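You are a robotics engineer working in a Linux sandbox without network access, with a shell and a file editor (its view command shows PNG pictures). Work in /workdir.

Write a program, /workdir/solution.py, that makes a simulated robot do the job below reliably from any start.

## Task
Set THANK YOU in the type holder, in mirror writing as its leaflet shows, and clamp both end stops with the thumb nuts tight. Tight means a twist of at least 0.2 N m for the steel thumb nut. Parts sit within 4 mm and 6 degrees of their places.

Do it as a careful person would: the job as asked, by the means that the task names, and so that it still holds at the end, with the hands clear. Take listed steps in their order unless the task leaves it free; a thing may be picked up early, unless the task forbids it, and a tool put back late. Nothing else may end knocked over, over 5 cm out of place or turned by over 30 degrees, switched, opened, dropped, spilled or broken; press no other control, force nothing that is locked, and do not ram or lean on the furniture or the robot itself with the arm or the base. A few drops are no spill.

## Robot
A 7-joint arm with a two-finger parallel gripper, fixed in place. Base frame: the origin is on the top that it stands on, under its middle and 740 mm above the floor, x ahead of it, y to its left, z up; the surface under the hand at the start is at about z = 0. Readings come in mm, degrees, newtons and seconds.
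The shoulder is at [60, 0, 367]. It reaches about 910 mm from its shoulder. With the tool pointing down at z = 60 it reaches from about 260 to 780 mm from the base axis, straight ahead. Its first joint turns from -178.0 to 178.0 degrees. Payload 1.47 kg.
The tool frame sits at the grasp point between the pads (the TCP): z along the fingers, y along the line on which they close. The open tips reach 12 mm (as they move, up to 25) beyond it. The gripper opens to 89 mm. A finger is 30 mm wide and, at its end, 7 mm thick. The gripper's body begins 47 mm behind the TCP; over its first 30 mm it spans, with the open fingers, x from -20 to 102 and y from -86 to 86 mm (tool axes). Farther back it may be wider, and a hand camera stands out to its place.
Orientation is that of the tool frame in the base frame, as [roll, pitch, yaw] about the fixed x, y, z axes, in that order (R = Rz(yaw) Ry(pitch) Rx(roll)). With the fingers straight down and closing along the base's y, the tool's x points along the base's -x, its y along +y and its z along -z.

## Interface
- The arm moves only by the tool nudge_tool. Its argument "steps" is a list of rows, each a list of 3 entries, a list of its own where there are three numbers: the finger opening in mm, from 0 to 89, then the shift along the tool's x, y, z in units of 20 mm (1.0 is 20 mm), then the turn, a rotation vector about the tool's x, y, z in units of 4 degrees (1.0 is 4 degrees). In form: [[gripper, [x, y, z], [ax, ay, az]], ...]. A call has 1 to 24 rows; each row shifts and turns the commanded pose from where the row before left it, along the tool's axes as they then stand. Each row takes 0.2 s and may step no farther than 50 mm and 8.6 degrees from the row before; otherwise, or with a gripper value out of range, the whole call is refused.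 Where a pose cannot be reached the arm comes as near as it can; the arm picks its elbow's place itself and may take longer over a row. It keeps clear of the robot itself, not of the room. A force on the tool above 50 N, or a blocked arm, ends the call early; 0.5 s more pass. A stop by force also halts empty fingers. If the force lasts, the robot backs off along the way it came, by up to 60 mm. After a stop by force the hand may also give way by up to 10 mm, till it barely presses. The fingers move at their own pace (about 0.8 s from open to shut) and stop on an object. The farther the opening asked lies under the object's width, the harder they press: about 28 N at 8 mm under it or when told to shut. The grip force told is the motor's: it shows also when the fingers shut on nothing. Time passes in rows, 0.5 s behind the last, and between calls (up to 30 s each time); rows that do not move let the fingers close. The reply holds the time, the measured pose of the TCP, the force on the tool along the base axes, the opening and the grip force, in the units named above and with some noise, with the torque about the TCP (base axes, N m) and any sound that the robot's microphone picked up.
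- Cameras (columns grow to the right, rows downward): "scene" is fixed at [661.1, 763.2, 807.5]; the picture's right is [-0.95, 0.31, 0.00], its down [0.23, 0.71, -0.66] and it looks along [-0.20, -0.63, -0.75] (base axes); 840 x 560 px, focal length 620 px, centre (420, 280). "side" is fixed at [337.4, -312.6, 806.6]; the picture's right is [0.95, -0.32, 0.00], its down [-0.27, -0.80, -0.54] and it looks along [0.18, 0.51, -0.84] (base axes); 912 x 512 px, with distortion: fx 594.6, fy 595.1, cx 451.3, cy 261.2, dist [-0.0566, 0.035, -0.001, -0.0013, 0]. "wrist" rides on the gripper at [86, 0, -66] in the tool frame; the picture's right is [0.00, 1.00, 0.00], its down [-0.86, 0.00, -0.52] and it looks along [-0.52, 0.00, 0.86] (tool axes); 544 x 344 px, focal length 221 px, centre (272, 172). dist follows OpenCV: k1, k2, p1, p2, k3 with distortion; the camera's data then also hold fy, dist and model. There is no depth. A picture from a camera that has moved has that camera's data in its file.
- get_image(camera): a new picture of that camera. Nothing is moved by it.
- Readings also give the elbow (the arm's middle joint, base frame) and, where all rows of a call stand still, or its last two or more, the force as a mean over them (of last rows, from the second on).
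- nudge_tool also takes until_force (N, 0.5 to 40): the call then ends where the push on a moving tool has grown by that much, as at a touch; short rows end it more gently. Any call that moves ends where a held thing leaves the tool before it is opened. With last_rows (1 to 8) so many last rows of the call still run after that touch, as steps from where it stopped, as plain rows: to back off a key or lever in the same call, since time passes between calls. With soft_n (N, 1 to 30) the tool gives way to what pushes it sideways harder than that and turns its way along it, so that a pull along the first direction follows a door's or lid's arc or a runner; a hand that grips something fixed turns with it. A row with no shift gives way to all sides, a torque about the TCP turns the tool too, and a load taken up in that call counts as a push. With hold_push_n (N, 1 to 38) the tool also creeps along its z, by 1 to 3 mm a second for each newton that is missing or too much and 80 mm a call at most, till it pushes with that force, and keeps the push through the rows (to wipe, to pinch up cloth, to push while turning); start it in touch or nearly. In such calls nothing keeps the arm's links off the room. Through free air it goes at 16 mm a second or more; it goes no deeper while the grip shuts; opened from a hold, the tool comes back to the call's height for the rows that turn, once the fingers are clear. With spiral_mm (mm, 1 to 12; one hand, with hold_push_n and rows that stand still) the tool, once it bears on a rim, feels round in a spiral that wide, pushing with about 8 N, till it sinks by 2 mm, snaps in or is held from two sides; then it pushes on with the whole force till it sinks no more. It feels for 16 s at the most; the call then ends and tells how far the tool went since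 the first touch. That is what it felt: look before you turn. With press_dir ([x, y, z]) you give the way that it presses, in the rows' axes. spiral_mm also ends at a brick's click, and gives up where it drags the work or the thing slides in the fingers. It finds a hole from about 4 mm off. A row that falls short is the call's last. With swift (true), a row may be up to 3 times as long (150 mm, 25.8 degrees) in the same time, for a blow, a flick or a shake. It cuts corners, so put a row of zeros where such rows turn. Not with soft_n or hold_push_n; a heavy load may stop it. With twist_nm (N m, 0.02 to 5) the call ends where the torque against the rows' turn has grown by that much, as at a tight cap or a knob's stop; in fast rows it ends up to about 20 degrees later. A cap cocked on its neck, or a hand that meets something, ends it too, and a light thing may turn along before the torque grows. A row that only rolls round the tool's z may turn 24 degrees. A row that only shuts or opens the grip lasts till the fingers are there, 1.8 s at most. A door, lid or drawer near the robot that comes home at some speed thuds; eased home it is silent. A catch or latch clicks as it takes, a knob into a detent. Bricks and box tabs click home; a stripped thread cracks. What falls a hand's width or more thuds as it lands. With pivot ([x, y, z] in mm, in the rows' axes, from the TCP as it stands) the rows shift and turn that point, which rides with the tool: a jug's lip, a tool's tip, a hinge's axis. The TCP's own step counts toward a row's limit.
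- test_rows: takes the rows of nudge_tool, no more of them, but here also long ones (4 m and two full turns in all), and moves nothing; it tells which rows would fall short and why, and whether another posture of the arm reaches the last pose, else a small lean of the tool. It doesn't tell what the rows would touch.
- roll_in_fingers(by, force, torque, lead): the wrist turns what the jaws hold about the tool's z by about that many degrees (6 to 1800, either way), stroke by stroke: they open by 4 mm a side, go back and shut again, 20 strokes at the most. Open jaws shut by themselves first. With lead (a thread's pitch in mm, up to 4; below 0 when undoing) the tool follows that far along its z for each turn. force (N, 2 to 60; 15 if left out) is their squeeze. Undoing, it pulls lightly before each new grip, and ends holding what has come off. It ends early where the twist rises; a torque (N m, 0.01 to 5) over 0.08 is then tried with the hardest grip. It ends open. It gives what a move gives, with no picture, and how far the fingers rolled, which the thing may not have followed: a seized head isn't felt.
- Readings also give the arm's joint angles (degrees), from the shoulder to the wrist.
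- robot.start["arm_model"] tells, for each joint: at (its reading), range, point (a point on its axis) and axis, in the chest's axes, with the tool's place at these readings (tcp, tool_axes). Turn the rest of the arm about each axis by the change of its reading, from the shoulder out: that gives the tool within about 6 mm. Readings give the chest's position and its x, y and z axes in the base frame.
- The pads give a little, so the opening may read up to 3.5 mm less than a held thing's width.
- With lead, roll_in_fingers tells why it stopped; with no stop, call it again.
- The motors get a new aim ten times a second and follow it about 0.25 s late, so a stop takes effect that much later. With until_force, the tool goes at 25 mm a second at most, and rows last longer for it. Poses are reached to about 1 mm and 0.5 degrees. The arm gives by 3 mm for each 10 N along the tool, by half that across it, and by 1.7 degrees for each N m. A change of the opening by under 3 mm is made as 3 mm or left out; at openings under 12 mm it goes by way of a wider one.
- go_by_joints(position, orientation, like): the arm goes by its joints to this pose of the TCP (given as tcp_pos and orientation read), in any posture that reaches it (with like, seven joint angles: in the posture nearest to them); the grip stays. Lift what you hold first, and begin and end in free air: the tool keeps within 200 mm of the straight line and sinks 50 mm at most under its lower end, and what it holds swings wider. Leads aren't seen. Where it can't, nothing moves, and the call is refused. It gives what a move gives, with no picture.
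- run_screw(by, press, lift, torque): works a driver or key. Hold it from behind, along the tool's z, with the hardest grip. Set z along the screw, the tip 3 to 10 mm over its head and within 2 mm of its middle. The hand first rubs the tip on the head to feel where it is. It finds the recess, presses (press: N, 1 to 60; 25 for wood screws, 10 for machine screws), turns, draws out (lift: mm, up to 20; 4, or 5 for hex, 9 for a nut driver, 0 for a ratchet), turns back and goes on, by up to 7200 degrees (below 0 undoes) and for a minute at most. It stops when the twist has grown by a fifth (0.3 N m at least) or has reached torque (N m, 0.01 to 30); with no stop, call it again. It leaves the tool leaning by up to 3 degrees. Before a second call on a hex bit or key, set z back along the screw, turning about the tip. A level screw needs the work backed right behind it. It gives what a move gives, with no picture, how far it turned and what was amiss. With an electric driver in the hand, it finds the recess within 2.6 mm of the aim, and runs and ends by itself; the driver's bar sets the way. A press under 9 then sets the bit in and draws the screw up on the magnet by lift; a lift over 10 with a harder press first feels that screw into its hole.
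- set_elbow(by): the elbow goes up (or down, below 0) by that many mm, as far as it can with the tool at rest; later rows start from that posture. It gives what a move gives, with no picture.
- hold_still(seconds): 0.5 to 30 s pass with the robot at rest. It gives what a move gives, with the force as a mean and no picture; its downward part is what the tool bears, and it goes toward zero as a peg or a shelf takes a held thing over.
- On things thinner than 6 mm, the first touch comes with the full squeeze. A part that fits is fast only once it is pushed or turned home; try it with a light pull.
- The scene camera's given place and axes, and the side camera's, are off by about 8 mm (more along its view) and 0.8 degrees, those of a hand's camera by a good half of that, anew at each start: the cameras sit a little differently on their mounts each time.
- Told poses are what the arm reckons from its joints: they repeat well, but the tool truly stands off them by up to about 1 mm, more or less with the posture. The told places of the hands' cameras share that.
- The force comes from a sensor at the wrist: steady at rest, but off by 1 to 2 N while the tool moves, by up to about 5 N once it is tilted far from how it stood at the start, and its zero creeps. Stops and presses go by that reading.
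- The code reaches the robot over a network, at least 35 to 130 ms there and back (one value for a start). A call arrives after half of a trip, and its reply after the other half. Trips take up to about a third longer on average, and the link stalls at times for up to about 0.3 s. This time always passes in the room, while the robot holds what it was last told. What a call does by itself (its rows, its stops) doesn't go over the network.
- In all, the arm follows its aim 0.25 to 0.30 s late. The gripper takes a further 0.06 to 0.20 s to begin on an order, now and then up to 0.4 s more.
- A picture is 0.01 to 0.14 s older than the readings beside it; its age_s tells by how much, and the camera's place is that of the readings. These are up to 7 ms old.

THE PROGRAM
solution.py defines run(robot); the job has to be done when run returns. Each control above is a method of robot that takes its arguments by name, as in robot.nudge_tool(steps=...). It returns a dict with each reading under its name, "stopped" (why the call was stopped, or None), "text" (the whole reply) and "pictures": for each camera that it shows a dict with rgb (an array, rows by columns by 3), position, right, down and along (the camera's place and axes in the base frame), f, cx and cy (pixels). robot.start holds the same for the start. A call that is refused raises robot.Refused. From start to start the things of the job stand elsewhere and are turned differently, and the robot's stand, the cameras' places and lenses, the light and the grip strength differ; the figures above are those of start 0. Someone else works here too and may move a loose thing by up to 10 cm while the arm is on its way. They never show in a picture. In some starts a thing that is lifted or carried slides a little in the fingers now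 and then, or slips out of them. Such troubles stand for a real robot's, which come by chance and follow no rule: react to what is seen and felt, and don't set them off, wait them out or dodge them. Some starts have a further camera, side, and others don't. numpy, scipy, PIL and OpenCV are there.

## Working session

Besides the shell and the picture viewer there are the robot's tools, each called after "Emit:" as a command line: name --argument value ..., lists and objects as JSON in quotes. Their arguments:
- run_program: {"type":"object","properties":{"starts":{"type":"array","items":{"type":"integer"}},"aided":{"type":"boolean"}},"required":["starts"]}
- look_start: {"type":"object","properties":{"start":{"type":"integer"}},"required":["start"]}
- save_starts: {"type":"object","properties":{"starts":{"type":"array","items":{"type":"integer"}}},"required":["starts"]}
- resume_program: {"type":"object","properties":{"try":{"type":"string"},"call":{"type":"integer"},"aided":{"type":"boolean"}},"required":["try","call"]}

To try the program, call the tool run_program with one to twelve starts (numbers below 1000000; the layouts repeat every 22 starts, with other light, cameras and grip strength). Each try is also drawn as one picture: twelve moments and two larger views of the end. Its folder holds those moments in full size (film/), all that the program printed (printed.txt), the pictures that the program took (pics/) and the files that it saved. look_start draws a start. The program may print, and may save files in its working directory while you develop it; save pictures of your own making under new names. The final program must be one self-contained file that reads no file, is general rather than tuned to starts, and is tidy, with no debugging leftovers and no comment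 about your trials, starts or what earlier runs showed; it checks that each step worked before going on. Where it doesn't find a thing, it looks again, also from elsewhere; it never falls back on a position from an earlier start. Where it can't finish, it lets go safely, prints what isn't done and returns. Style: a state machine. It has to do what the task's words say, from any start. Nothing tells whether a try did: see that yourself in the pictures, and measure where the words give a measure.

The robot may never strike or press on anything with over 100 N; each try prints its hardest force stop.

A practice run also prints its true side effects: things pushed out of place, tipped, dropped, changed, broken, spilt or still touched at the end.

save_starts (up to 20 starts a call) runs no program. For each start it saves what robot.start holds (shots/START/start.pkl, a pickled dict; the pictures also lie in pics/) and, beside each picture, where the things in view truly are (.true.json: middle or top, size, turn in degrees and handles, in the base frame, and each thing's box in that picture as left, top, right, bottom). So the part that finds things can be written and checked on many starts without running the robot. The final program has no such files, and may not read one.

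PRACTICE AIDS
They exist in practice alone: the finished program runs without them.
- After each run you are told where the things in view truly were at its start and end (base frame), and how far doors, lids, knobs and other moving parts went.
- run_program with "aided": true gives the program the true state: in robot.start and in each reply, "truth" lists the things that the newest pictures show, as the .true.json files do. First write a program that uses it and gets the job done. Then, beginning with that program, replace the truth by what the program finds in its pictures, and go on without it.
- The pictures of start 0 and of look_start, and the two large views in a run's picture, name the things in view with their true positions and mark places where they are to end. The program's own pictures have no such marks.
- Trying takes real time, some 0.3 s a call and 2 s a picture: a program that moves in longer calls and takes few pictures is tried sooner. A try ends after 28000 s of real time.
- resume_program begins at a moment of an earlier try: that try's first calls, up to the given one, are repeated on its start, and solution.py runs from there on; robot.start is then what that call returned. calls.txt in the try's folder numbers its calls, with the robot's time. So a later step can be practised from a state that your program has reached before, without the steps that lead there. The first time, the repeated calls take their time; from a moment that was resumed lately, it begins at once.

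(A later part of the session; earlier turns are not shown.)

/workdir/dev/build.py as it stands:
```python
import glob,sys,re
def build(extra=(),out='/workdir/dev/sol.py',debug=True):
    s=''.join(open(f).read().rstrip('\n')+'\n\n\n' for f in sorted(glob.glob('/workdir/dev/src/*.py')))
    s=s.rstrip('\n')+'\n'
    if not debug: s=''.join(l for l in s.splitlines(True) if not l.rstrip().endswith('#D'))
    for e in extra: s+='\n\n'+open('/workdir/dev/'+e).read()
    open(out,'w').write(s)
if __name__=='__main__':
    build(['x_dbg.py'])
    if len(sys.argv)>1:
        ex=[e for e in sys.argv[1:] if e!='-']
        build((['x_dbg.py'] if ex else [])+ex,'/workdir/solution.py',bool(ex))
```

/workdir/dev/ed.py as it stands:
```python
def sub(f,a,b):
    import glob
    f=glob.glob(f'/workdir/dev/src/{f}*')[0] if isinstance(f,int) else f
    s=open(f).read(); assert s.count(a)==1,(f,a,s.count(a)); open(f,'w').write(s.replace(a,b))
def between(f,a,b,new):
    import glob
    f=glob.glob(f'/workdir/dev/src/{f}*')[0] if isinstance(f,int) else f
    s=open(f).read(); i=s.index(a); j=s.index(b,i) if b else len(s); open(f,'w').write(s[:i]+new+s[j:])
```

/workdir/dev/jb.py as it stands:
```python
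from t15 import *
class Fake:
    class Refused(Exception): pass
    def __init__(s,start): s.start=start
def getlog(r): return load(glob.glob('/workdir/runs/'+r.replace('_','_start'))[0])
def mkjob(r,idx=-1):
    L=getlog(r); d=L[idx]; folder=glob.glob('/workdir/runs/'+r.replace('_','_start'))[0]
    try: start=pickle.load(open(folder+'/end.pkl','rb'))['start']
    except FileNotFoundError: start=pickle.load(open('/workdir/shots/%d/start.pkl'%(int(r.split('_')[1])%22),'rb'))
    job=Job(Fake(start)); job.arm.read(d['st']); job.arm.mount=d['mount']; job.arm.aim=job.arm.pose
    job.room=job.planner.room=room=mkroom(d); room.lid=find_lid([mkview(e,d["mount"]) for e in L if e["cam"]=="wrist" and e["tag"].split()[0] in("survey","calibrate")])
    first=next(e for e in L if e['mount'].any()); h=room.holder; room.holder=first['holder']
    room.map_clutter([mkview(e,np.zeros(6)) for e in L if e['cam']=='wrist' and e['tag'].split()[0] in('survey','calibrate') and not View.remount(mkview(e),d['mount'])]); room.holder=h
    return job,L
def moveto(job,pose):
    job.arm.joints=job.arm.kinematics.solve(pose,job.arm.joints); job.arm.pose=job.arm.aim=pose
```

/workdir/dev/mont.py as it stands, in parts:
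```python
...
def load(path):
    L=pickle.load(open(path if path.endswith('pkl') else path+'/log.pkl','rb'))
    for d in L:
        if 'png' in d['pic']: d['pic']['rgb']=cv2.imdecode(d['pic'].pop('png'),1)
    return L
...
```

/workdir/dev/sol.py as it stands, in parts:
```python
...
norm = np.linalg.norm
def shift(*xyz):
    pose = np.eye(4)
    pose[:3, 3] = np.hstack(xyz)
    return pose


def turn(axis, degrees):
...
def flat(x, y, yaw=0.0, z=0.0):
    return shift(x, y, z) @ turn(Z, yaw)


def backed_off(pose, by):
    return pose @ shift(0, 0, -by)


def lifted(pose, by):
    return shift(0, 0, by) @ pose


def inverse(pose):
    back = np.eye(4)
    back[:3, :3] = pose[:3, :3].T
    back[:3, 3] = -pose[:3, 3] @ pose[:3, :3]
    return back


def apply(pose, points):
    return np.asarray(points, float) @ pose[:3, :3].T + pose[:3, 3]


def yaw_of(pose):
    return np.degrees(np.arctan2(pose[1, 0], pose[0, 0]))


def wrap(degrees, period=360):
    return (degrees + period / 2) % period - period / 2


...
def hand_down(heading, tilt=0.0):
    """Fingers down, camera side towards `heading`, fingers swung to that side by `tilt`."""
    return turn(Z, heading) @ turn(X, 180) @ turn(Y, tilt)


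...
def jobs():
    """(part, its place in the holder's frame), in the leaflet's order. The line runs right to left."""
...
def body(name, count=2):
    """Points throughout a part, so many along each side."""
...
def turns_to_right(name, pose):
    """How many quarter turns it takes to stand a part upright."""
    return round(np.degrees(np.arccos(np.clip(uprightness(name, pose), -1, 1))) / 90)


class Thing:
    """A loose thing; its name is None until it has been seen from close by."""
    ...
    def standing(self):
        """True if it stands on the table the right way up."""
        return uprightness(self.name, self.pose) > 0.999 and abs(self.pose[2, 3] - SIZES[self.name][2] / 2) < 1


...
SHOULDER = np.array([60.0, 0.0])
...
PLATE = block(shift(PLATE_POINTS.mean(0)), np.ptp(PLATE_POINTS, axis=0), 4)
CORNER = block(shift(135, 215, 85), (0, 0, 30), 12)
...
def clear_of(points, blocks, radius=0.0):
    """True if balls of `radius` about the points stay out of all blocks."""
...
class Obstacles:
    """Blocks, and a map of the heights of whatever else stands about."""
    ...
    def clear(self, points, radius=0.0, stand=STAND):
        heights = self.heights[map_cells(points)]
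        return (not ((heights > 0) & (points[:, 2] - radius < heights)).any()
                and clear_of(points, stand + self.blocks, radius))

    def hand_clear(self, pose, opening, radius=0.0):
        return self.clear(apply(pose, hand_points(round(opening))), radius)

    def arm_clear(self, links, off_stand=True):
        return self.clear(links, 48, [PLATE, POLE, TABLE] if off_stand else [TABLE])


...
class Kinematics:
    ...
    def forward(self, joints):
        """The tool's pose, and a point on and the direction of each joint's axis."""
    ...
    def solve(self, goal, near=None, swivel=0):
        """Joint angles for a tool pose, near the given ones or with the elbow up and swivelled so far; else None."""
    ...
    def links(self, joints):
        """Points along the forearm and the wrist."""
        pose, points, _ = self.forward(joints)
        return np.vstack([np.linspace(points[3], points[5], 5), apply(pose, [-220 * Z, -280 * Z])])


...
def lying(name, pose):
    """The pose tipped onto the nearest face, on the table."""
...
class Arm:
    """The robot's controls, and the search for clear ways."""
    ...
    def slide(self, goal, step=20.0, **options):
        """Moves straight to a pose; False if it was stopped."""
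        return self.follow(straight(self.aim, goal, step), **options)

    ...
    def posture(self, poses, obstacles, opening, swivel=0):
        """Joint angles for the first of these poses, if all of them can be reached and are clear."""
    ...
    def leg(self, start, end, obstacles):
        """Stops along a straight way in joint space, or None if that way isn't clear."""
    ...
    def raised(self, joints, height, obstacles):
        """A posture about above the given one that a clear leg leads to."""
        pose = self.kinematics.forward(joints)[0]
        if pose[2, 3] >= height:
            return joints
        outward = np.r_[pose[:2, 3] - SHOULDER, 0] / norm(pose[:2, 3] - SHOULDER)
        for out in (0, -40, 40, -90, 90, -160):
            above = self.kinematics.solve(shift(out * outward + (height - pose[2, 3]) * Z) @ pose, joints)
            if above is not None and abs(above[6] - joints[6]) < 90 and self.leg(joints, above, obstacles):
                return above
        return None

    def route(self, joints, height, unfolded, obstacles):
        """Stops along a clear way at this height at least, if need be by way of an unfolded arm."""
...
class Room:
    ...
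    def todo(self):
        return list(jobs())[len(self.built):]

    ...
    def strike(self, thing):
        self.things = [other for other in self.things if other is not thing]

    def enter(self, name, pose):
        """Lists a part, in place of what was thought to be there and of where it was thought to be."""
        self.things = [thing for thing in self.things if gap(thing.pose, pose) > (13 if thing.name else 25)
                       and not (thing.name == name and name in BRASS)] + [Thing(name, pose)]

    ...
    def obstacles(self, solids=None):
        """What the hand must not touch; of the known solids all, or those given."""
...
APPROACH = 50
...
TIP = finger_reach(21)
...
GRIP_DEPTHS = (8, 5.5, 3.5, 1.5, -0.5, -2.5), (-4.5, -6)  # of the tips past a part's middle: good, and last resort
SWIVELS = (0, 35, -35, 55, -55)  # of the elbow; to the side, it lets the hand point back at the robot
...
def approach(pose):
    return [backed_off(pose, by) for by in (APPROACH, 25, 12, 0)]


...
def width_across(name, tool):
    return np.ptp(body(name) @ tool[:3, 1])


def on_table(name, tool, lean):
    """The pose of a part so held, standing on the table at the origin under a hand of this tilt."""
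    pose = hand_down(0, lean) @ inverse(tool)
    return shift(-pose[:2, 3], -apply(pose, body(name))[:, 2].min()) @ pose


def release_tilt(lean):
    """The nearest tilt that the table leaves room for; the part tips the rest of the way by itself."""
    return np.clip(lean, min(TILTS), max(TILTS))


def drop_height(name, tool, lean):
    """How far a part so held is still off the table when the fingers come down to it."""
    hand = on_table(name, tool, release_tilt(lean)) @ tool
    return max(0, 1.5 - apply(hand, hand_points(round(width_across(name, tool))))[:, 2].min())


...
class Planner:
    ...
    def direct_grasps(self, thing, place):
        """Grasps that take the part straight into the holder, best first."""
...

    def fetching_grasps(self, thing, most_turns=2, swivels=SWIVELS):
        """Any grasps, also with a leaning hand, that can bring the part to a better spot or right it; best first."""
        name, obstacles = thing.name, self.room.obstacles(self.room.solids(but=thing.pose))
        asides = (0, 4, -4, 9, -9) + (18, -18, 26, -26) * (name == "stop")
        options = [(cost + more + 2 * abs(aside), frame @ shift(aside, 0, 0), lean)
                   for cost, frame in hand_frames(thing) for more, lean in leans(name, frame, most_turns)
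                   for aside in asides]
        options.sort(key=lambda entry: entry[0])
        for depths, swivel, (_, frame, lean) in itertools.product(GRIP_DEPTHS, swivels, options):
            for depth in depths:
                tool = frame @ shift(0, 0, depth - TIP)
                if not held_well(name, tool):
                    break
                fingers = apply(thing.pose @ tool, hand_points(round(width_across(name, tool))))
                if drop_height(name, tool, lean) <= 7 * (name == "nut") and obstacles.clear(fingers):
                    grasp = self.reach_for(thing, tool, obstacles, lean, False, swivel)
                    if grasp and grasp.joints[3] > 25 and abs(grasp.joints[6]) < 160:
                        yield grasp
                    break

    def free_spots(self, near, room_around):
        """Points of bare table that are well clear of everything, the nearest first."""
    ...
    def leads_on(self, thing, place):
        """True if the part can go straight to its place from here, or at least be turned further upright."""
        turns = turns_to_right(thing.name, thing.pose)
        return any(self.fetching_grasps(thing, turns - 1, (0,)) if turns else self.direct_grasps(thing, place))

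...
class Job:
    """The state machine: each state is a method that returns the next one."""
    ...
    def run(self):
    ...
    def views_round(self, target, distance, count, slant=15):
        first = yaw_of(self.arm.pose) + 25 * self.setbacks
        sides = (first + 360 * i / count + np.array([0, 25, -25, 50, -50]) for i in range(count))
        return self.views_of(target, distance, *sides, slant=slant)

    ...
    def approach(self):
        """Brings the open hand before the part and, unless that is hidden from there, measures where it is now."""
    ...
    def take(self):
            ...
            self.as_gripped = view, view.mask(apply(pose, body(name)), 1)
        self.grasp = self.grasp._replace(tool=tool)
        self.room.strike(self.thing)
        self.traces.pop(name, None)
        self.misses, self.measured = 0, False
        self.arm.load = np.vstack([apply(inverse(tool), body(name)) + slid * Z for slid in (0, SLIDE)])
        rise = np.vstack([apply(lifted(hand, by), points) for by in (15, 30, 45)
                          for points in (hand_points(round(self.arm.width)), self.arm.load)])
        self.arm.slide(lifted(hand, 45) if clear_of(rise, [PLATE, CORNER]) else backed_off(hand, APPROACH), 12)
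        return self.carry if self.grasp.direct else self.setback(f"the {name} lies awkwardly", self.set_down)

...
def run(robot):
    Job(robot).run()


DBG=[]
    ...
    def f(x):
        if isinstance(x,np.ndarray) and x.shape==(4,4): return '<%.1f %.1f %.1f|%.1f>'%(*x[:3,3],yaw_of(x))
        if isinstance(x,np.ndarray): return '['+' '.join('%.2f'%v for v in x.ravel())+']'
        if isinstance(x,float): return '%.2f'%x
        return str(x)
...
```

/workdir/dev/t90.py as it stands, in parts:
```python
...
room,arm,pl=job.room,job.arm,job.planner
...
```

```bash
cd /workdir/dev; cat > t92.py <<'EOF'
# kinematic Monte Carlo of fetching a fallen part
import os; os.environ['OMP_NUM_THREADS']=os.environ['OPENBLAS_NUM_THREADS']='1'
from jb import *
import sol
ROOMS=pickle.load(open('rooms.pkl','rb'))
class V:
    usable=0
    def __init__(s,p): s.place=p
    def mask(s,*a): return 0
sol.Patch=lambda *a:None
sol.fit=lambda patches,name,f,n:(0,f(np.zeros(2)))
sol.has_slid=lambda *a:False
sol.fit_holder=lambda v,h,*a:h
class KArm(Arm):
    def look(s): return V(apply(s.pose,s.CAMERA))
    def grip(s,o): s.opening=o; s.width=o if o else s.held
    def track(s,poses):
        j=s.joints
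        for p in poses:
            k=s.kinematics.solve(p,j)
            if k is None: return None
            j=k
        return j
    def can_follow(s,poses): return s.track(poses) is not None
    def follow(s,poses,**o):
        if o.get('until_force')==3: poses=[lifted(s.pose,-35)]
        j=s.track(poses[::-1][::len(poses)//5+1][::-1])
        if j is None:
            s.short+=1; j=s.kinematics.solve(poses[-1])
            if j is None: return False
        s.joints=j; s.pose=s.aim=poses[-1]; return True
    def swing(s,p,j): s.pose=s.aim=p; s.joints=j; return True
class Done(Exception): pass
class KJob(Job):
    def take(s):
        s.arm.held=width_across(s.thing.name,s.grasp.tool); return Job.take(s)
    def search(s):
        s.views_round(s.thing.pose[:3,3],280,2); s.leads=[s.thing.pose[:3,3]]; return s.examine
    def examine(s):
        n=s.thing.name; s.views_round(s.thing.pose[:3,3],140,3,slant=40)
        pose=s.thing.pose
        if s.thing not in s.room.things and s.grasp:
            pose=flat(*pose[:2,3],yaw_of(s.lasthand))@on_table(n,s.grasp.tool,s.grasp.lean) if s.put else pose
        s.room.enter(n,lying(n,pose)); return s.choose
    def let_go(s): s.lasthand=s.arm.pose; s.put=True; Job.let_go(s)
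    def choose(s):
        s.thing=min((t for t in s.room.things if t.name==s.room.todo()[0][0]),key=lambda t:t.standing()); return s.approach
    def insert_type(s): raise Done
    insert_stop=insert_nut=insert_type
    def give_up(s,reason): s.reason=str(reason)
def make(seed):
    rng=np.random.default_rng(seed); R=ROOMS[seed%22]
    job=KJob(Fake(R['start'])); job.arm.__class__=KArm; job.arm.short=0; job.put=False; room=job.room
    room.remeasure=lambda *a:None; room.measure=lambda v,n,p:(0,p)
    room.leaflet,room.holder,room.lid,room.heights=R['leaflet'],R['holder'],R['lid'],R['heights']
    k=int(rng.choice([1,2,3,4,5,6,7,8,10,12])); J=list(jobs()); room.built=J[:k]; name=J[k][0]
    room.things=[Thing(*t) for t in R['things']]
    for n,_ in J[1:k+1]:
        t=next((t for t in room.things if t.name==n),None)
        if t: room.strike(t); src=t.pose
    ob=room.obstacles()
    while True:
        u=rng.random(); xy=src[:2,3]*u+(1-u)*room.holder[:2,3]+rng.normal(0,80,2)
        pose=np.eye(4); pose[:3,:3]=Rotation.random(random_state=int(rng.integers(1e9))).as_matrix(); pose[:2,3]=xy
        if name=='nut': pose=flat(*xy,rng.uniform(0,360))@turn(Y,rng.choice([0,180,180,90]))
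        pose=lying(name,pose)
        if name=='stop' and pose[2,3]>20: continue
        pts=apply(pose,body(name,3))
        blocks=[(a,b,0.1 if m<=10 else m) for a,b,m in ob.blocks]
        if Obstacles(blocks,room.heights).clear(pts,0,[]) and norm(pts[:,:2],axis=1).min()>114 and apply(inverse(room.leaflet),pts)[:,0].max()<0 and norm(xy-SHOULDER)<760: break
    room.things.append(Thing(name,pose)); job.thing=room.things[-1]
    job.arm.joints=R['joints']; job.arm.pose=job.arm.aim=job.arm.kinematics.forward(R['joints'])[0]; job.arm.grip(37)
    return job,name,pose
def one(seed):
    sol.DBG.clear(); job,name,pose=make(seed); t0=time.process_time(); job.reason=None
    import io,contextlib
    try:
        job.survey=job.search
        with contextlib.redirect_stdout(io.StringIO()): job.run()
    except Done: pass
    print(seed,seed%22,name,pose[:2,3].round(),'leafx %.0f'%apply(inverse(job.room.leaflet),pose[:3,3])[0],'turns',turns_to_right(name,pose),'short',job.arm.short,'t %.0f'%(time.process_time()-t0),'FAIL '+job.reason if job.reason else 'ok',dict(collections.Counter(job.troubles)),flush=True)
    return job
if __name__=='__main__':
    sol.SETBACKS_PER_PART=8
    for seed in eval(sys.argv[1]): one(seed)
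EOF
cp sol.py sol_077.py; (timeout 550 python3 t92.py 'range(0,2000,2)' > k0.txt 2>&1 &) ; timeout 550 python3 t92.py 'range(1,2000,2)' > k1.txt 2>&1; wc -l k0.txt k1.txt; grep -h "FAIL\|Error" k0.txt k1.txt | cut -c1-260; tail -3 k0.txt
```

```text
  546 k0.txt
  484 k1.txt
 1030 total
14 14 A [ 30. 133.] leafx -433 turns 2 short 0 t 44 FAIL the A cannot be reached {'the A cannot be reached': 9}
524 18 H [187.  61.] leafx -243 turns 1 short 1 t 2 FAIL there is no free spot for the H {'the H lies awkwardly': 1}
658 20 space [153.  68.] leafx -265 turns 1 short 0 t 34 FAIL the space cannot be reached {'the space cannot be reached': 9}
842 6 space [108. 126.] leafx -294 turns 1 short 0 t 31 FAIL the space cannot be reached {'the space cannot be reached': 9}
938 14 N [216. 187.] leafx -246 turns 2 short 0 t 3 FAIL the N lies awkwardly {'the N lies awkwardly': 9}
994 4 nut [156. -94.] leafx -339 turns 0 short 1 t 3 FAIL there is no free spot for the nut {'the nut lies awkwardly': 1}
79 13 A [197. 197.] leafx -276 turns 2 short 0 t 3 FAIL the A lies awkwardly {'the A lies awkwardly': 9}
201 3 N [ 91. 120.] leafx -306 turns 1 short 0 t 34 FAIL the N cannot be reached {'the N cannot be reached': 9}
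209 11 U [195.  62.] leafx -323 turns 1 short 1 t 2 FAIL there is no free spot for the U {'the U lies awkwardly': 1}
401 5 space [ 92. 173.] leafx -468 turns 1 short 0 t 32 FAIL the space cannot be reached {'the space cannot be reached': 9}
407 11 A [492.  14.] leafx -82 turns 1 short 0 t 2 FAIL the A lies awkwardly {'the A lies awkwardly': 9}
433 15 N [194.  27.] leafx -342 turns 1 short 1 t 2 FAIL there is no free spot for the N {'the N lies awkwardly': 1}
477 15 O [ 68. 122.] leafx -496 turns 1 short 0 t 36 FAIL the O cannot be reached {'the O cannot be reached': 9}
659 21 nut [-27. 268.] leafx -501 turns 1 short 0 t 45 FAIL the nut cannot be reached {'the nut cannot be reached': 9}
839 3 U [337. 201.] leafx -62 turns 1 short 0 t 3 FAIL there is no free spot for the U {'the U lies awkwardly': 1}
899 19 Y [627.  19.] leafx -17 turns 1 short 0 t 3 FAIL the Y lies awkwardly {'the Y lies awkwardly': 9}
1086 8 U [387. 578.] leafx -34 turns 0 short 0 t 0 ok {}
1088 10 H [104. 172.] leafx -376 turns 2 short 0 t 4 ok {'the H lies awkwardly': 3}
1090 12 N [293. 236.] leafx -181 turns 1 short 0 t 2 ok {'the N lies awkwardly': 2}
```

```bash
cd /workdir/dev; cat > t93.py <<'EOF'
from t92 import *
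sol.SETBACKS_PER_PART=4
for seed in eval(sys.argv[1]):
    job=one(seed); print('\n'.join(l for l in sol.DBG if l.startswith(('  put','  measured','take','set_down','! G')))[-1100:]); print(job.arm.joints.round(),job.grasp.joints.round(),job.grasp.lean); print()
EOF
python3 t93.py '[524,994,209,433,839,938,79,407,899]'; grep -h -v "short 0" k0.txt k1.txt | wc -l; grep -h "no way\|reached" k0.txt k1.txt | grep ok | cut -c1-200; grep -h -o "awkwardly': [0-9]*" k0.txt k1.txt | sort | uniq -c
```

```text
524 18 H [187.  61.] leafx -243 turns 1 short 1 t 3 FAIL there is no free spot for the H {'the H lies awkwardly': 1}
  measured 0 <0.0 0.0 0.0|0.0> False 39.00 -15.00
take H <204.4 69.7 79.6|27.8>
set_down H <193.0 63.7 31.3|27.8>
[ 25.  13.  -1. 176.  -7.   5.   3.] [ 26.  -6.  -0. 177.  -1.  24.  -1.] -14.999999999999998

994 4 nut [156. -94.] leafx -339 turns 0 short 1 t 4 FAIL there is no free spot for the nut {'the nut lies awkwardly': 1}
  measured 0 <0.0 0.0 0.0|0.0> False 42.00 -15.00
take nut <177.6 -103.8 78.9|-23.7>
set_down nut <165.8 -98.6 30.7|-23.7>
[-49.  15.  -5. 174. -51.   8.  22.] [-39.  -7.  -0. 178. -10.  23.  -6.] -14.999999999999998

209 11 U [195.  62.] leafx -323 turns 1 short 1 t 3 FAIL there is no free spot for the U {'the U lies awkwardly': 1}
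  measured 0 <0.0 0.0 0.0|-0.0> False 39.00 -15.00
take U <213.1 57.0 80.1|-16.0>
set_down U <200.6 60.6 31.8|-16.0>
[ 28.  15.   3. 171.  66.  11. -20.] [ 17.  -7.   0. 178.  21.  23.  12.] -14.999999999999998

433 15 N [194.  27.] leafx -342 turns 1 short 1 t 3 FAIL there is no free spot for the N {'the N lies awkwardly': 1}
  measured 0 <0.0 0.0 0.0|0.0> False 37.00 -15.00
take N <213.0 25.9 79.6|-3.1>
set_down N <200.1 26.6 31.3|-3.1>
[ 15.  14.   5. 175.  43.   7. -20.] [  8.  -7.   0. 178.   7.  24.   4.] -14.999999999999998

839 3 U [337. 201.] leafx -62 turns 1 short 0 t 3 FAIL there is no free spot for the U {'the U lies awkwardly': 1}
  measured 0 <0.0 0.0 0.0|-0.0> False 37.00 65.00
take U <315.0 176.6 78.8|-132.8>
set_down U <329.3 192.1 78.4|-132.8>
[  2.  23.  27. 171.   3. -35. 156.] [  0.  23.  27. 174.   1. -38. 156.] 65.0

938 14 N [216. 187.] leafx -246 turns 2 short 0 t 2 FAIL the N lies awkwardly {'the N lies awkwardly': 5}
  measured 0 <0.0 0.0 0.0|0.0> False 32.00 55.00
take N <248.5 223.1 73.2|48.1>
set_down N <229.4 201.8 77.2|48.1>
  put <50.0 500.0 10.5|93.1> [-0.00 -1.00 -0.00]
  measured 0 <0.0 0.0 0.0|0.0> False 39.00 0.00
take N <50.0 500.0 78.1|93.1>
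set_down N <50.0 500.0 73.1|93.1>
  put <50.0 500.0 10.5|93.1> [-0.00 -1.00 -0.00]
  measured 0 <0.0 0.0 0.0|0.0> False 39.00 0.00
take N <50.0 500.0 78.1|93.1>
set_down N <50.0 500.0 73.1|93.1>
  put <50.0 500.0 10.5|93.1> [-0.00 -1.00 -0.00]
  measured 0 <0.0 0.0 0.0|0.0> False 39.00 0.00
take N <50.0 500.0 78.1|93.1>
set_down N <50.0 500.0 73.1|93.1>
  put <50.0 500.0 10.5|93.1> [-0.00 -1.00 -0.00]
  measured 0 <0.0 0.0 0.0|0.0> False 39.00 0.00
take N <50.0 500.0 78.1|93.1>
[ 91.  32.  -0. 121.  -0.  27.  -2.] [ 91.  31.  -0. 121.  -0.  28.  -2.] 2.565163590435518e-32

79 13 A [197. 197.] leafx -276 turns 2 short 0 t 2 FAIL the A lies awkwardly {'the A lies awkwardly': 5}
  measured 0 <0.0 0.0 0.0|-0.0> False 34.00 55.00
take A <244.6 204.7 73.2|9.1>
set_down A <216.3 200.2 77.2|9.1>
  put <400.0 300.0 10.5|129.1> [-0.00 1.00 -0.00]
  measured 0 <0.0 0.0 0.0|-0.0> False 34.00 -0.00
take A <400.0 300.0 78.1|39.1>
set_down A <400.0 300.0 73.1|39.1>
  put <400.0 300.0 10.5|129.1> [-0.00 1.00 0.00]
  measured 0 <0.0 0.0 0.0|-0.0> False 34.00 0.00
take A <400.0 300.0 78.1|39.1>
set_down A <400.0 300.0 73.1|39.1>
  put <400.0 300.0 10.5|129.1> [-0.00 1.00 0.00]
  measured 0 <0.0 0.0 0.0|-0.0> False 34.00 -0.00
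take A <400.0 300.0 78.1|39.1>
set_down A <400.0 300.0 73.1|39.1>
  put <400.0 300.0 10.5|129.1> [-0.00 1.00 0.00]
  measured 0 <0.0 0.0 0.0|-0.0> False 34.00 -0.00
take A <400.0 300.0 78.1|39.1>
[ 41.  26.  -0. 132.   0.  22.   2.] [ 41.  25.  -0. 132.   0.  23.   2.] -1.7149983686023829e-31

407 11 A [492.  14.] leafx -82 turns 1 short 0 t 1 FAIL the A lies awkwardly {'the A lies awkwardly': 5}
  measured 0 <0.0 0.0 0.0|0.0> False 34.00 0.00
take A <492.2 14.0 78.1|-45.2>
set_down A <492.2 14.0 73.1|-45.2>
  put <575.0 100.0 10.5|-105.2> [0.00 -1.00 -0.00]
  measured 0 <0.0 0.0 0.0|0.0> False 34.00 -0.00
take A <575.0 100.0 78.1|-15.2>
set_down A <575.0 100.0 73.1|-15.2>
  put <575.0 100.0 10.5|-105.2> [0.00 -1.00 -0.00]
  measured 0 <0.0 0.0 0.0|0.0> False 34.00 -0.00
take A <575.0 100.0 78.1|-15.2>
set_down A <575.0 100.0 73.1|-15.2>
  put <575.0 100.0 10.5|-105.2> [0.00 -1.00 -0.00]
  measured 0 <0.0 0.0 0.0|0.0> False 34.00 -0.00
take A <575.0 100.0 78.1|-15.2>
set_down A <575.0 100.0 73.1|-15.2>
  put <575.0 100.0 10.5|-105.2> [0.00 -1.00 -0.00]
  measured 0 <0.0 0.0 0.0|0.0> False 34.00 -0.00
take A <575.0 100.0 78.1|-15.2>
[ 11.  35.  -0. 115.  -0.  30.  26.] [ 11.  34.  -0. 115.  -0.  31.  26.] -2.2249786672324936e-31

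899 19 Y [627.  19.] leafx -17 turns 1 short 0 t 2 FAIL the Y lies awkwardly {'the Y lies awkwardly': 5}
  measured 0 <0.0 0.0 0.0|-0.0> False 33.00 25.00
take Y <601.3 40.1 81.3|-39.8>
set_down Y <617.5 26.6 80.9|-39.8>
  put <600.0 100.0 10.5|-129.8> [0.00 -1.00 -0.00]
  measured 0 <0.0 0.0 0.0|-0.0> False 33.00 -0.00
take Y <600.0 100.0 78.1|-39.8>
set_down Y <600.0 100.0 73.1|-39.8>
  put <600.0 100.0 10.5|-129.8> [0.00 -1.00 -0.00]
  measured 0 <0.0 0.0 0.0|-0.0> False 33.00 -0.00
take Y <600.0 100.0 78.1|-39.8>
set_down Y <600.0 100.0 73.1|-39.8>
  put <600.0 100.0 10.5|-129.8> [0.00 -1.00 -0.00]
  measured 0 <0.0 0.0 0.0|-0.0> False 33.00 -0.00
take Y <600.0 100.0 78.1|-39.8>
set_down Y <600.0 100.0 73.1|-39.8>
  put <600.0 100.0 10.5|-129.8> [0.00 -1.00 -0.00]
  measured 0 <0.0 0.0 0.0|-0.0> False 33.00 -0.00
take Y <600.0 100.0 78.1|-39.8>
[ 11.  38.  -0. 109.  -0.  33.  50.] [ 11.  37.  -0. 109.  -0.  33.  50.] -8.999168633392917e-32

5
    500 awkwardly': 1
    311 awkwardly': 2
      6 awkwardly': 3
      4 awkwardly': 9
```

```bash
cd /workdir/dev; cat > t94.py <<'EOF'
from t92 import *
sol.SETBACKS_PER_PART=2
_tr=Arm.travel
def tr(s,goal,joints,ob):
    r=_tr(s,goal,joints,ob)
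    if not r:
        print('  no way',s.joints.round(),joints.round(),goal[:3,3].round(),'load',s.load is not None,[(int(s.raised(s.joints,h,ob) is not None),int(s.raised(joints,h,ob) is not None)) for h in (115,150,220,320)])
    return r
Arm.travel=tr
_cs=KArm.can_follow
def cs(s,p):
    r=_cs(s,p)
    if not r: print('  cannot slide',s.joints.round())
    return r
KArm.can_follow=cs
for seed in eval(sys.argv[1]):
    job=one(seed)
EOF
python3 t94.py '[839,938,79,407,899]' | cut -c1-220
```

```text
839 3 U [337. 201.] leafx -62 turns 1 short 0 t 4 FAIL there is no free spot for the U {'the U lies awkwardly': 1}
938 14 N [216. 187.] leafx -246 turns 2 short 0 t 1 FAIL the N lies awkwardly {'the N lies awkwardly': 3}
79 13 A [197. 197.] leafx -276 turns 2 short 0 t 1 FAIL the A lies awkwardly {'the A lies awkwardly': 3}
407 11 A [492.  14.] leafx -82 turns 1 short 0 t 1 FAIL the A lies awkwardly {'the A lies awkwardly': 3}
899 19 Y [627.  19.] leafx -17 turns 1 short 0 t 1 FAIL the Y lies awkwardly {'the Y lies awkwardly': 3}
```

```bash
cd /workdir/dev; cat > t95.py <<'EOF'
from t92 import *
sol.SETBACKS_PER_PART=2
job=one(839); pl=job.planner; g=job.grasp; arm=job.arm; name='U'
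ob=job.room.obstacles()
released=on_table(name,g.tool,release_tilt(g.lean))
print(drop_height(name,g.tool,g.lean),inverse(g.tool)[:3,3])
for room in (55,38):
    S=list(pl.free_spots(arm.pose,room)); print(room,len(S))
    for i,spot in enumerate(S):
        for spin in range(0,360,15):
            hand=lifted(flat(*spot[:2],spin)@released@g.tool,3)
            j=arm.posture([lifted(hand, 32), *approach(hand)[::-1]], ob, arm.width + 10)
            if j is not None: print(i,spot[:2],wrap(spin-yaw_of(arm.pose)).round(),j.round(),'OK'*bool(j[3]<152 and abs(j[6])<150))
for s in (938,79,407,899):
    job=one(s); t=job.thing; job.room.things.append(t)
    g=next(job.planner.fetching_grasps(t,0,(0,)),None); print(g and (inverse(g.tool)[2,3]-TIP,g.lean,g.joints.round()))
EOF
python3 t95.py > o0.txt; grep -c . o0.txt; grep "OK\|^55 [0-9]\|^38 [0-9]" o0.txt | head -50; tail -8 o0.txt
```

```text
1421
55 143
42 [325. 550.] 133.0 [ 87.  52.  -6.  97. -72.  53. 141.] OK
42 [325. 550.] 148.0 [ 85.  47.  -8. 107. -92.  43. 148.] OK
42 [325. 550.] -167.0 [ 79.  57. -13. 125.   4. -55.  14.] OK
42 [325. 550.] -152.0 [ 31.  61.  28. 126.  -9. -50. -31.] OK
42 [325. 550.] 103.0 [ 85.  71.  -4.  60. -46.  81. 134.] OK
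42 [325. 550.] 118.0 [ 87.  60.  -5.  82. -57.  66. 137.] OK
43 [275. 550.] 133.0 [ 92.  52.  -6.  98. -68.  56. 142.] OK
43 [275. 550.] 148.0 [ 91.  46.  -7. 109. -87.  46. 148.] OK
43 [275. 550.] -152.0 [ 46.  58.  19. 129.  -6. -57. -21.] OK
43 [275. 550.] -107.0 [  47.   45.    8.  110.   91.   45. -149.] OK
43 [275. 550.] 103.0 [ 90.  70.  -3.  61. -44.  84. 137.] OK
43 [275. 550.] 118.0 [ 91.  59.  -4.  83. -54.  68. 139.] OK
49 [250. 550.] 133.0 [ 95.  51.  -6.  98. -66.  58. 143.] OK
49 [250. 550.] 148.0 [ 94.  46.  -7. 109. -85.  47. 148.] OK
49 [250. 550.] 103.0 [ 92.  70.  -3.  61. -42.  85. 138.] OK
49 [250. 550.] 118.0 [ 94.  59.  -4.  83. -53.  70. 140.] OK
52 [225. 550.] 133.0 [ 97.  52.  -5.  98. -64.  59. 143.] OK
52 [225. 550.] 148.0 [ 97.  46.  -7. 109. -82.  49. 148.] OK
52 [225. 550.] -92.0 [  50.   47.    6.  107.   78.   51. -147.] OK
52 [225. 550.] 103.0 [ 94.  70.  -3.  61. -41.  87. 139.] OK
52 [225. 550.] 118.0 [ 96.  59.  -4.  82. -51.  72. 140.] OK
57 [200. 550.] 133.0 [100.  52.  -5.  97. -62.  61. 143.] OK
57 [200. 550.] 148.0 [ 99.  46.  -6. 109. -79.  50. 148.] OK
57 [200. 550.] -152.0 [ 79.  55.  -2. 133.   1. -63.   2.] OK
57 [200. 550.] -92.0 [  52.   45.    7.  110.   81.   50. -149.] OK
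57 [200. 550.] 103.0 [ 96.  71.  -3.  60. -40.  88. 140.] OK
57 [200. 550.] 118.0 [ 99.  60.  -4.  81. -49.  73. 141.] OK
59 [100. 500.] -47.0 [  61.   52.    4.   95.   48.   72. -148.] OK
59 [100. 500.] -32.0 [  64.   60.    3.   80.   38.   83. -149.] OK
59 [100. 500.] 103.0 [106.  63.  -2.  73. -34.  88. 149.] OK
63 [175. 550.] 133.0 [102.  52.  -5.  96. -60.  62. 143.] OK
63 [175. 550.] 148.0 [102.  46.  -6. 108. -76.  52. 148.] OK
63 [175. 550.] -152.0 [ 91.  55. -10. 134.   3. -63.  11.] OK
63 [175. 550.] -77.0 [  54.   49.    5.  102.   66.   58. -145.] OK
63 [175. 550.] 103.0 [ 99.  71.  -3.  58. -38.  90. 141.] OK
63 [175. 550.] 118.0 [101.  60.  -4.  80. -48.  75. 141.] OK
68 [ 75. 500.] -47.0 [  63.   51.    4.   98.   50.   70. -149.] OK
68 [ 75. 500.] -32.0 [  66.   58.    3.   83.   39.   81. -149.] OK
69 [150. 550.] 133.0 [105.  53.  -5.  95. -58.  64. 143.] OK
69 [150. 550.] 148.0 [105.  47.  -6. 108. -74.  54. 147.] OK
69 [150. 550.] -152.0 [102.  57. -18. 135.   6. -62.  19.] OK
69 [150. 550.] -137.0 [ 49.  59.  25. 135. -10. -59. -28.] OK
69 [150. 550.] -77.0 [  56.   48.    6.  105.   69.   56. -146.] OK
69 [150. 550.] -62.0 [  57.   55.    4.   91.   55.   67. -143.] OK
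69 [150. 550.] -47.0 [  59.   63.    3.   74.   44.   80. -142.] OK
69 [150. 550.] 103.0 [101.  73.  -3.  56. -37.  92. 141.] OK
69 [150. 550.] 118.0 [103.  61.  -4.  78. -46.  77. 142.] OK
72 [100. 525.] -62.0 [  60.   49.    5.  103.   60.   62. -147.] OK
72 [100. 525.] -47.0 [  62.   55.    4.   89.   47.   73. -146.] OK
938 14 N [216. 187.] leafx -246 turns 2 short 0 t 1 FAIL the N lies awkwardly {'the N lies awkwardly': 3}
(np.float64(5.999999999999979), np.float64(75.0), array([ 99.,  30.,  -2., 119., -25.,  34., -64.]))
79 13 A [197. 197.] leafx -276 turns 2 short 0 t 1 FAIL the A lies awkwardly {'the A lies awkwardly': 3}
(np.float64(4.499999999999993), np.float64(75.0), array([ 41.,  33.,   0., 112.,   1.,  50.,   2.]))
407 11 A [492.  14.] leafx -82 turns 1 short 0 t 1 FAIL the A lies awkwardly {'the A lies awkwardly': 3}
(np.float64(5.999999999999986), np.float64(75.0), array([ 8., 43.,  0., 95.,  7., 57., 19.]))
899 19 Y [627.  19.] leafx -17 turns 1 short 0 t 1 FAIL the Y lies awkwardly {'the Y lies awkwardly': 3}
(np.float64(5.999999999999986), np.float64(75.0), array([ 5., 44.,  1., 93., 12., 54., 37.]))
```

```bash
cd /workdir/dev; sed -i "s/for h in (115,150,220,320)\])/for h in (115,150,220,320)],file=sys.stderr)/; s/print('  cannot slide',s.joints.round())/print('  cannot slide',s.joints.round(),file=sys.stderr)/" t94.py; python3 t94.py '[839]' 2>&1 | cut -c1-220 | head -14
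```

```text
  no way [  2.  23.  27. 171.   3. -35. 156.] [ 86.  51.  -6.  99. -75.  51. 142.] [302. 549.  64.] load True [(1, 1), (0, 1), (0, 1), (0, 1)]
  no way [  2.  23.  27. 171.   3. -35. 156.] [  52.   46.    6.  108.   78.   51. -148.] [217. 534.  64.] load True [(1, 1), (0, 1), (0, 1), (0, 1)]
  no way [  2.  23.  27. 171.   3. -35. 156.] [  54.   45.    7.  111.   82.   50. -149.] [192. 534.  64.] load True [(1, 1), (0, 1), (0, 1), (0, 1)]
  no way [  2.  23.  27. 171.   3. -35. 156.] [  57.   56.    4.   89.   53.   69. -143.] [172. 545.  64.] load True [(1, 1), (0, 1), (0, 1), (0, 1)]
  no way [  2.  23.  27. 171.   3. -35. 156.] [  65.   66.    3.   69.   36.   88. -146.] [122. 532.  64.] load True [(1, 1), (0, 1), (0, 1), (0, 1)]
  no way [  2.  23.  27. 171.   3. -35. 156.] [  59.   54.    4.   92.   55.   67. -143.] [147. 545.  64.] load True [(1, 1), (0, 1), (0, 1), (0, 1)]
  no way [  2.  23.  27. 171.   3. -35. 156.] [ 86.  51.  -6.  99. -75.  51. 142.] [302. 549.  64.] load True [(1, 1), (0, 1), (0, 1), (0, 1)]
  no way [  2.  23.  27. 171.   3. -35. 156.] [  52.   46.    6.  108.   78.   51. -148.] [217. 534.  64.] load True [(1, 1), (0, 1), (0, 1), (0, 1)]
  no way [  2.  23.  27. 171.   3. -35. 156.] [  54.   45.    7.  111.   82.   50. -149.] [192. 534.  64.] load True [(1, 1), (0, 1), (0, 1), (0, 1)]
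  no way [  2.  23.  27. 171.   3. -35. 156.] [  57.   56.    4.   89.   53.   69. -143.] [172. 545.  64.] load True [(1, 1), (0, 1), (0, 1), (0, 1)]
  no way [  2.  23.  27. 171.   3. -35. 156.] [  65.   66.    3.   69.   36.   88. -146.] [122. 532.  64.] load True [(1, 1), (0, 1), (0, 1), (0, 1)]
  no way [  2.  23.  27. 171.   3. -35. 156.] [  59.   54.    4.   92.   55.   67. -143.] [147. 545.  64.] load True [(1, 1), (0, 1), (0, 1), (0, 1)]
839 3 U [337. 201.] leafx -62 turns 1 short 0 t 4 FAIL there is no free spot for the U {'the U lies awkwardly': 1}
```

```bash
cd /workdir/dev; cat src/10_geometry.py | sed -n 1,97p
```

```text
"""Sets THANK YOU in the type holder and clamps the end stops. Units: mm, degrees, N."""
import collections
import contextlib
import functools
import itertools

import cv2
import numpy as np
from scipy.ndimage import gaussian_filter1d
from scipy.optimize import least_squares
from scipy.spatial.transform import Rotation

# ---------------------------------------------------------------- poses

X, Y, Z = np.eye(3)
norm = np.linalg.norm


def shift(*xyz):
    pose = np.eye(4)
    pose[:3, 3] = np.hstack(xyz)
    return pose


def turn(axis, degrees):
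    x, y, z = axis
    cross = np.array([[0, -z, y], [z, 0, -x], [-y, x, 0]])
    angle = np.radians(degrees)
    pose = np.eye(4)
    pose[:3, :3] += np.sin(angle) * cross + (1 - np.cos(angle)) * cross @ cross
    return pose


def flat(x, y, yaw=0.0, z=0.0):
    return shift(x, y, z) @ turn(Z, yaw)


def backed_off(pose, by):
    return pose @ shift(0, 0, -by)


def lifted(pose, by):
    return shift(0, 0, by) @ pose


def inverse(pose):
    back = np.eye(4)
    back[:3, :3] = pose[:3, :3].T
    back[:3, 3] = -pose[:3, 3] @ pose[:3, :3]
    return back


def apply(pose, points):
    return np.asarray(points, float) @ pose[:3, :3].T + pose[:3, 3]


def yaw_of(pose):
    return np.degrees(np.arctan2(pose[1, 0], pose[0, 0]))


def wrap(degrees, period=360):
    return (degrees + period / 2) % period - period / 2


def gap(a, b):
    """Level distance between two poses."""
    return norm(a[:2, 3] - b[:2, 3])


def turn_between(a, b):
    """Rotation vector from pose a to pose b, in degrees about a's axes."""
    return Rotation.from_matrix(a[:3, :3].T @ b[:3, :3]).as_rotvec(degrees=True)


def straight(a, b, step):
    """Poses along the straight way from a to b, at most `step` and 6 degrees apart."""
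    way, twist = b[:3, 3] - a[:3, 3], turn_between(a, b)
    count = int(max(1, np.ceil(norm(way) / step), np.ceil(norm(twist) / 6)))
    angle = norm(twist)
    axis = twist / angle if angle else Z
    return [shift(share * way) @ a @ turn(axis, share * angle) for share in np.arange(1, count) / count] + [b]


def hand_down(heading, tilt=0.0):
    """Fingers down, camera side towards `heading`, fingers swung to that side by `tilt`."""
    return turn(Z, heading) @ turn(X, 180) @ turn(Y, tilt)


def grid(xs, ys, zs):
    return np.array(list(itertools.product(xs, ys, zs)), float)


@functools.lru_cache(maxsize=None)
def circles(radius, *heights):
    return np.vstack([apply(turn(Z, angle), grid((radius,), (0,), heights)) for angle in range(0, 360, 15)])
```

```bash
cd /workdir/dev; cat > /tmp/e.py <<'EOF'
from ed import *
sub(60,'''        """A posture about above the given one that a clear leg leads to."""''','''        """A posture about above the given one that a clear leg leads to; if need be, with the hand plumb."""''')
sub(60,'''        for out in (0, -40, 40, -90, 90, -160):
            above = self.kinematics.solve(shift(out * outward + (height - pose[2, 3]) * Z) @ pose, joints)
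            if above is not None and abs(above[6] - joints[6]) < 90 and self.leg(joints, above, obstacles):
''','''        plumb = shift(pose[:3, 3]) @ hand_down(yaw_of(pose))
        for hand, out in itertools.product((pose, plumb), (0, -40, 40, -90, 90, -160)):
            above = self.kinematics.solve(shift(out * outward + (height - pose[2, 3]) * Z) @ hand, joints)
            if above is not None and abs(above[6] - joints[6]) < 180 and self.leg(joints, above, obstacles):
''')
sub(70,'''    def fetching_grasps(self, thing, most_turns=2, swivels=SWIVELS):''','''    def fetching_grasps(self, thing, most_turns=2, grip_depths=GRIP_DEPTHS, swivels=SWIVELS):''')
sub(70,'''itertools.product(GRIP_DEPTHS, swivels, options)''','''itertools.product(grip_depths, swivels, options)''')
sub(70,'''        return any(self.fetching_grasps(thing, turns - 1, (0,)) if turns else self.direct_grasps(thing, place))''','''        if turns:
            return any(self.fetching_grasps(thing, turns - 1, GRIP_DEPTHS[:1], SWIVELS[:1]))
        return any(self.direct_grasps(thing, place))''')
sub(80,'''        self.arm.slide(lifted(hand, 45) if clear_of(rise, [PLATE, CORNER]) else backed_off(hand, APPROACH), 12)
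''','''        in_reach = self.arm.kinematics.solve(lifted(hand, 45), self.arm.joints) is not None
        straight_up = in_reach and clear_of(rise, [PLATE, CORNER])
        self.arm.slide(lifted(hand, 45) if straight_up else backed_off(hand, APPROACH), 12)
''')
EOF
PYTHONPATH=. python3 /tmp/e.py && python3 build.py && python3 t90.py | sed -n '12,24p' && python3 t92.py '[524,994,209,433,839,938,79,407,899]'
```

```text
[546. 123.  64.] [ 37.  50.  -4.  99. -51.  69. 149.] [False, False, False, True, True, False, False, True, True] 0.4
[571. 123.  64.] [ 35.  53.  -4.  94. -51.  70. 146.] [False, False, False, True, True, False, False, True, True] 0.7
[521. 198.  64.] [ 44.  54.  -3.  92. -44.  75. 149.] [False, False, False, True, True, False, False, True, True] 1.2
[596. 173.  64.] [ 38.  61.  -4.  79. -47.  76. 141.] [False, False, False, True, True, False, False, True, True] 1.5
[ 146. -477.   64.] [-83.  55.   3. 143.  -1. -73.  -3.] [False, False, False, True, True, False, False, False, False] 2.2
[  96. -452.   64.] [-109.   58.   16.  148.   -9.  -75.  -21.] [False, False, False, True, True, False, False, False, True] 2.6
[546. 123.  64.] [ 37.  50.  -4.  99. -51.  69. 149.] [False, False, False, True, True, False, False, True, True] 0.4
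[571. 123.  64.] [ 35.  53.  -4.  94. -51.  70. 146.] [False, False, False, True, True, False, False, True, True] 0.7
[521. 198.  64.] [ 44.  54.  -3.  92. -44.  75. 149.] [False, False, False, True, True, False, False, True, True] 1.1
[596. 173.  64.] [ 38.  61.  -4.  79. -47.  76. 141.] [False, False, False, True, True, False, False, True, True] 1.5
[ 146. -477.   64.] [-83.  55.   3. 143.  -1. -73.  -3.] [False, False, False, True, True, False, False, False, False] 2.1
[  96. -452.   64.] [-109.   58.   16.  148.   -9.  -75.  -21.] [False, False, False, True, True, False, False, False, True] 2.5
[[  -0.75    0.56    0.35  376.65]
524 18 H [187.  61.] leafx -243 turns 1 short 0 t 3 FAIL there is no way to the place of the H {'the H lies awkwardly': 2, 'there is no way to the place of the H': 7}
994 4 nut [156. -94.] leafx -339 turns 0 short 0 t 1 ok {'the nut lies awkwardly': 1}
209 11 U [195.  62.] leafx -323 turns 1 short 0 t 1 ok {'the U lies awkwardly': 2}
433 15 N [194.  27.] leafx -342 turns 1 short 0 t 1 ok {'the N lies awkwardly': 2}
839 3 U [337. 201.] leafx -62 turns 1 short 0 t 1 ok {'the U lies awkwardly': 1}
938 14 N [216. 187.] leafx -246 turns 2 short 0 t 2 ok {'the N lies awkwardly': 2}
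79 13 A [197. 197.] leafx -276 turns 2 short 0 t 1 ok {'the A lies awkwardly': 2}
407 11 A [492.  14.] leafx -82 turns 1 short 0 t 1 ok {'the A lies awkwardly': 2}
899 19 Y [627.  19.] leafx -17 turns 1 short 0 t 1 ok {'the Y lies awkwardly': 2}
```

```bash
cd /workdir/dev; sed -i 's/SETBACKS_PER_PART=2/SETBACKS_PER_PART=4/' t94.py; python3 t94.py '[524]' 2>&1 | cut -c1-220 | head -14; python3 t93.py '[524]' | tail -22
```

```text
  no way [ -37.   34.   -0.  116.    0.   31. -110.] [ 80.  11.   0. 151.   0.  17. 128.] [125. 356.  94.] load True [(1, 1), (1, 1), (1, 1), (1, 1)]
  no way [ -37.   34.   -0.  116.    0.   31. -110.] [ 80.  11.   0. 151.   0.  17. 128.] [125. 356.  94.] load True [(1, 1), (1, 1), (1, 1), (1, 1)]
  no way [ -37.   34.   -0.  116.    0.   31. -110.] [ 80.  11.   0. 151.   0.  17. 128.] [125. 356.  94.] load True [(1, 1), (1, 1), (1, 1), (1, 1)]
524 18 H [187.  61.] leafx -243 turns 1 short 0 t 2 FAIL there is no way to the place of the H {'the H lies awkwardly': 2, 'there is no way to the place of the H': 3}
524 18 H [187.  61.] leafx -243 turns 1 short 0 t 2 FAIL there is no way to the place of the H {'the H lies awkwardly': 2, 'there is no way to the place of the H': 3}
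  measured 0 <0.0 0.0 0.0|0.0> False 39.00 -15.00
take H <204.4 69.7 79.6|27.8>
set_down H <204.4 69.7 79.6|27.8>
  put <350.0 0.0 8.0|-147.0> [-1.00 -0.00 -0.00]
  measured 0 <0.0 0.0 0.0|0.0> False 37.00 65.00
take H <334.6 29.2 78.8|117.8>
set_down H <344.5 10.5 78.4|117.8>
  put <475.0 -325.0 12.7|-107.2> [-0.17 -0.00 0.98]
  measured 0 <0.0 0.0 0.0|0.0> True 37.00 0
take H <477.5 -316.9 85.8|72.8>
set_down H <477.5 -316.9 80.8|72.8>
  put <475.0 -325.0 11.5|-107.2> [0.00 -0.00 1.00]
  measured 0 <0.0 0.0 0.0|0.0> True 37.00 0
take H <477.5 -316.9 85.8|72.8>
set_down H <477.5 -316.9 80.8|72.8>
  put <475.0 -325.0 11.5|-107.2> [0.00 -0.00 1.00]
  measured 0 <0.0 0.0 0.0|0.0> True 37.00 0
take H <477.5 -316.9 85.8|72.8>
[ -37.   34.   -0.  116.    0.   31. -110.] [ -37.   33.   -0.  116.    0.   31. -110.] 0
```

```bash
cd /workdir/dev; cat > t96.py <<'EOF'
from t92 import *
sol.SETBACKS_PER_PART=3
job=one(524); arm=job.arm; ob=job.room.obstacles()
print(job.room.leaflet[:3,3],yaw_of(job.room.leaflet))
for u in [(-8,0,122,0,55),(-30,0,150,0,60),(-35,0,150,0,55),(-40,0,150,0,60),(-30,0,140,0,60)]:
    j=np.r_[0,u,0.]; print(u,arm.kinematics.forward(j)[0][:3,2:].round(2).T.tolist(),''.join(str(int(all(ob.hand_clear(arm.kinematics.forward(np.r_[b,u,w])[0],21,8) for w in (-90,0,90,170))))+str(int(ob.arm_clear(arm.kinematics.links(np.r_[b,u,0.]))))+' ' for b in range(-60,120,10)))
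    sol.UNFOLDED=u
    print([bool(arm.route(np.array([80,11,0,151,0,17,128.]),h,1,ob)) for h in (115,150,220,320)])
EOF
python3 t96.py
```

```text
524 18 H [187.  61.] leafx -243 turns 1 short 0 t 2 FAIL there is no way to the place of the H {'the H lies awkwardly': 2, 'there is no way to the place of the H': 2}
[428.   321.44   0.  ] 0.52
(-8, 0, 122, 0, 55) [[0.19, -0.0, -0.98], [537.5, 0.0, 368.27]] 11 11 11 11 11 01 01 01 11 11 11 11 11 11 11 11 11 11 
[False, False, False, False]
(-30, 0, 150, 0, 60) [[0.0, -0.0, -1.0], [370.49, -0.01, 296.1]] 11 11 01 11 11 11 11 11 11 11 11 11 11 11 11 11 11 11 
[False, False, False, False]
(-35, 0, 150, 0, 55) [[0.17, -0.0, -0.98], [395.96, -0.0, 332.82]] 11 11 11 11 11 11 11 11 11 11 11 11 11 11 11 11 11 11 
[False, False, False, True]
(-40, 0, 150, 0, 60) [[0.17, -0.0, -0.98], [378.08, -0.01, 351.08]] 11 10 10 11 11 11 11 11 11 11 11 11 11 11 11 11 11 11 
[False, False, False, True]
(-30, 0, 140, 0, 60) [[0.17, -0.0, -0.98], [425.18, -0.0, 372.89]] 11 11 11 11 11 11 11 11 11 11 11 11 11 11 11 11 11 11 
[True, True, True, True]
```

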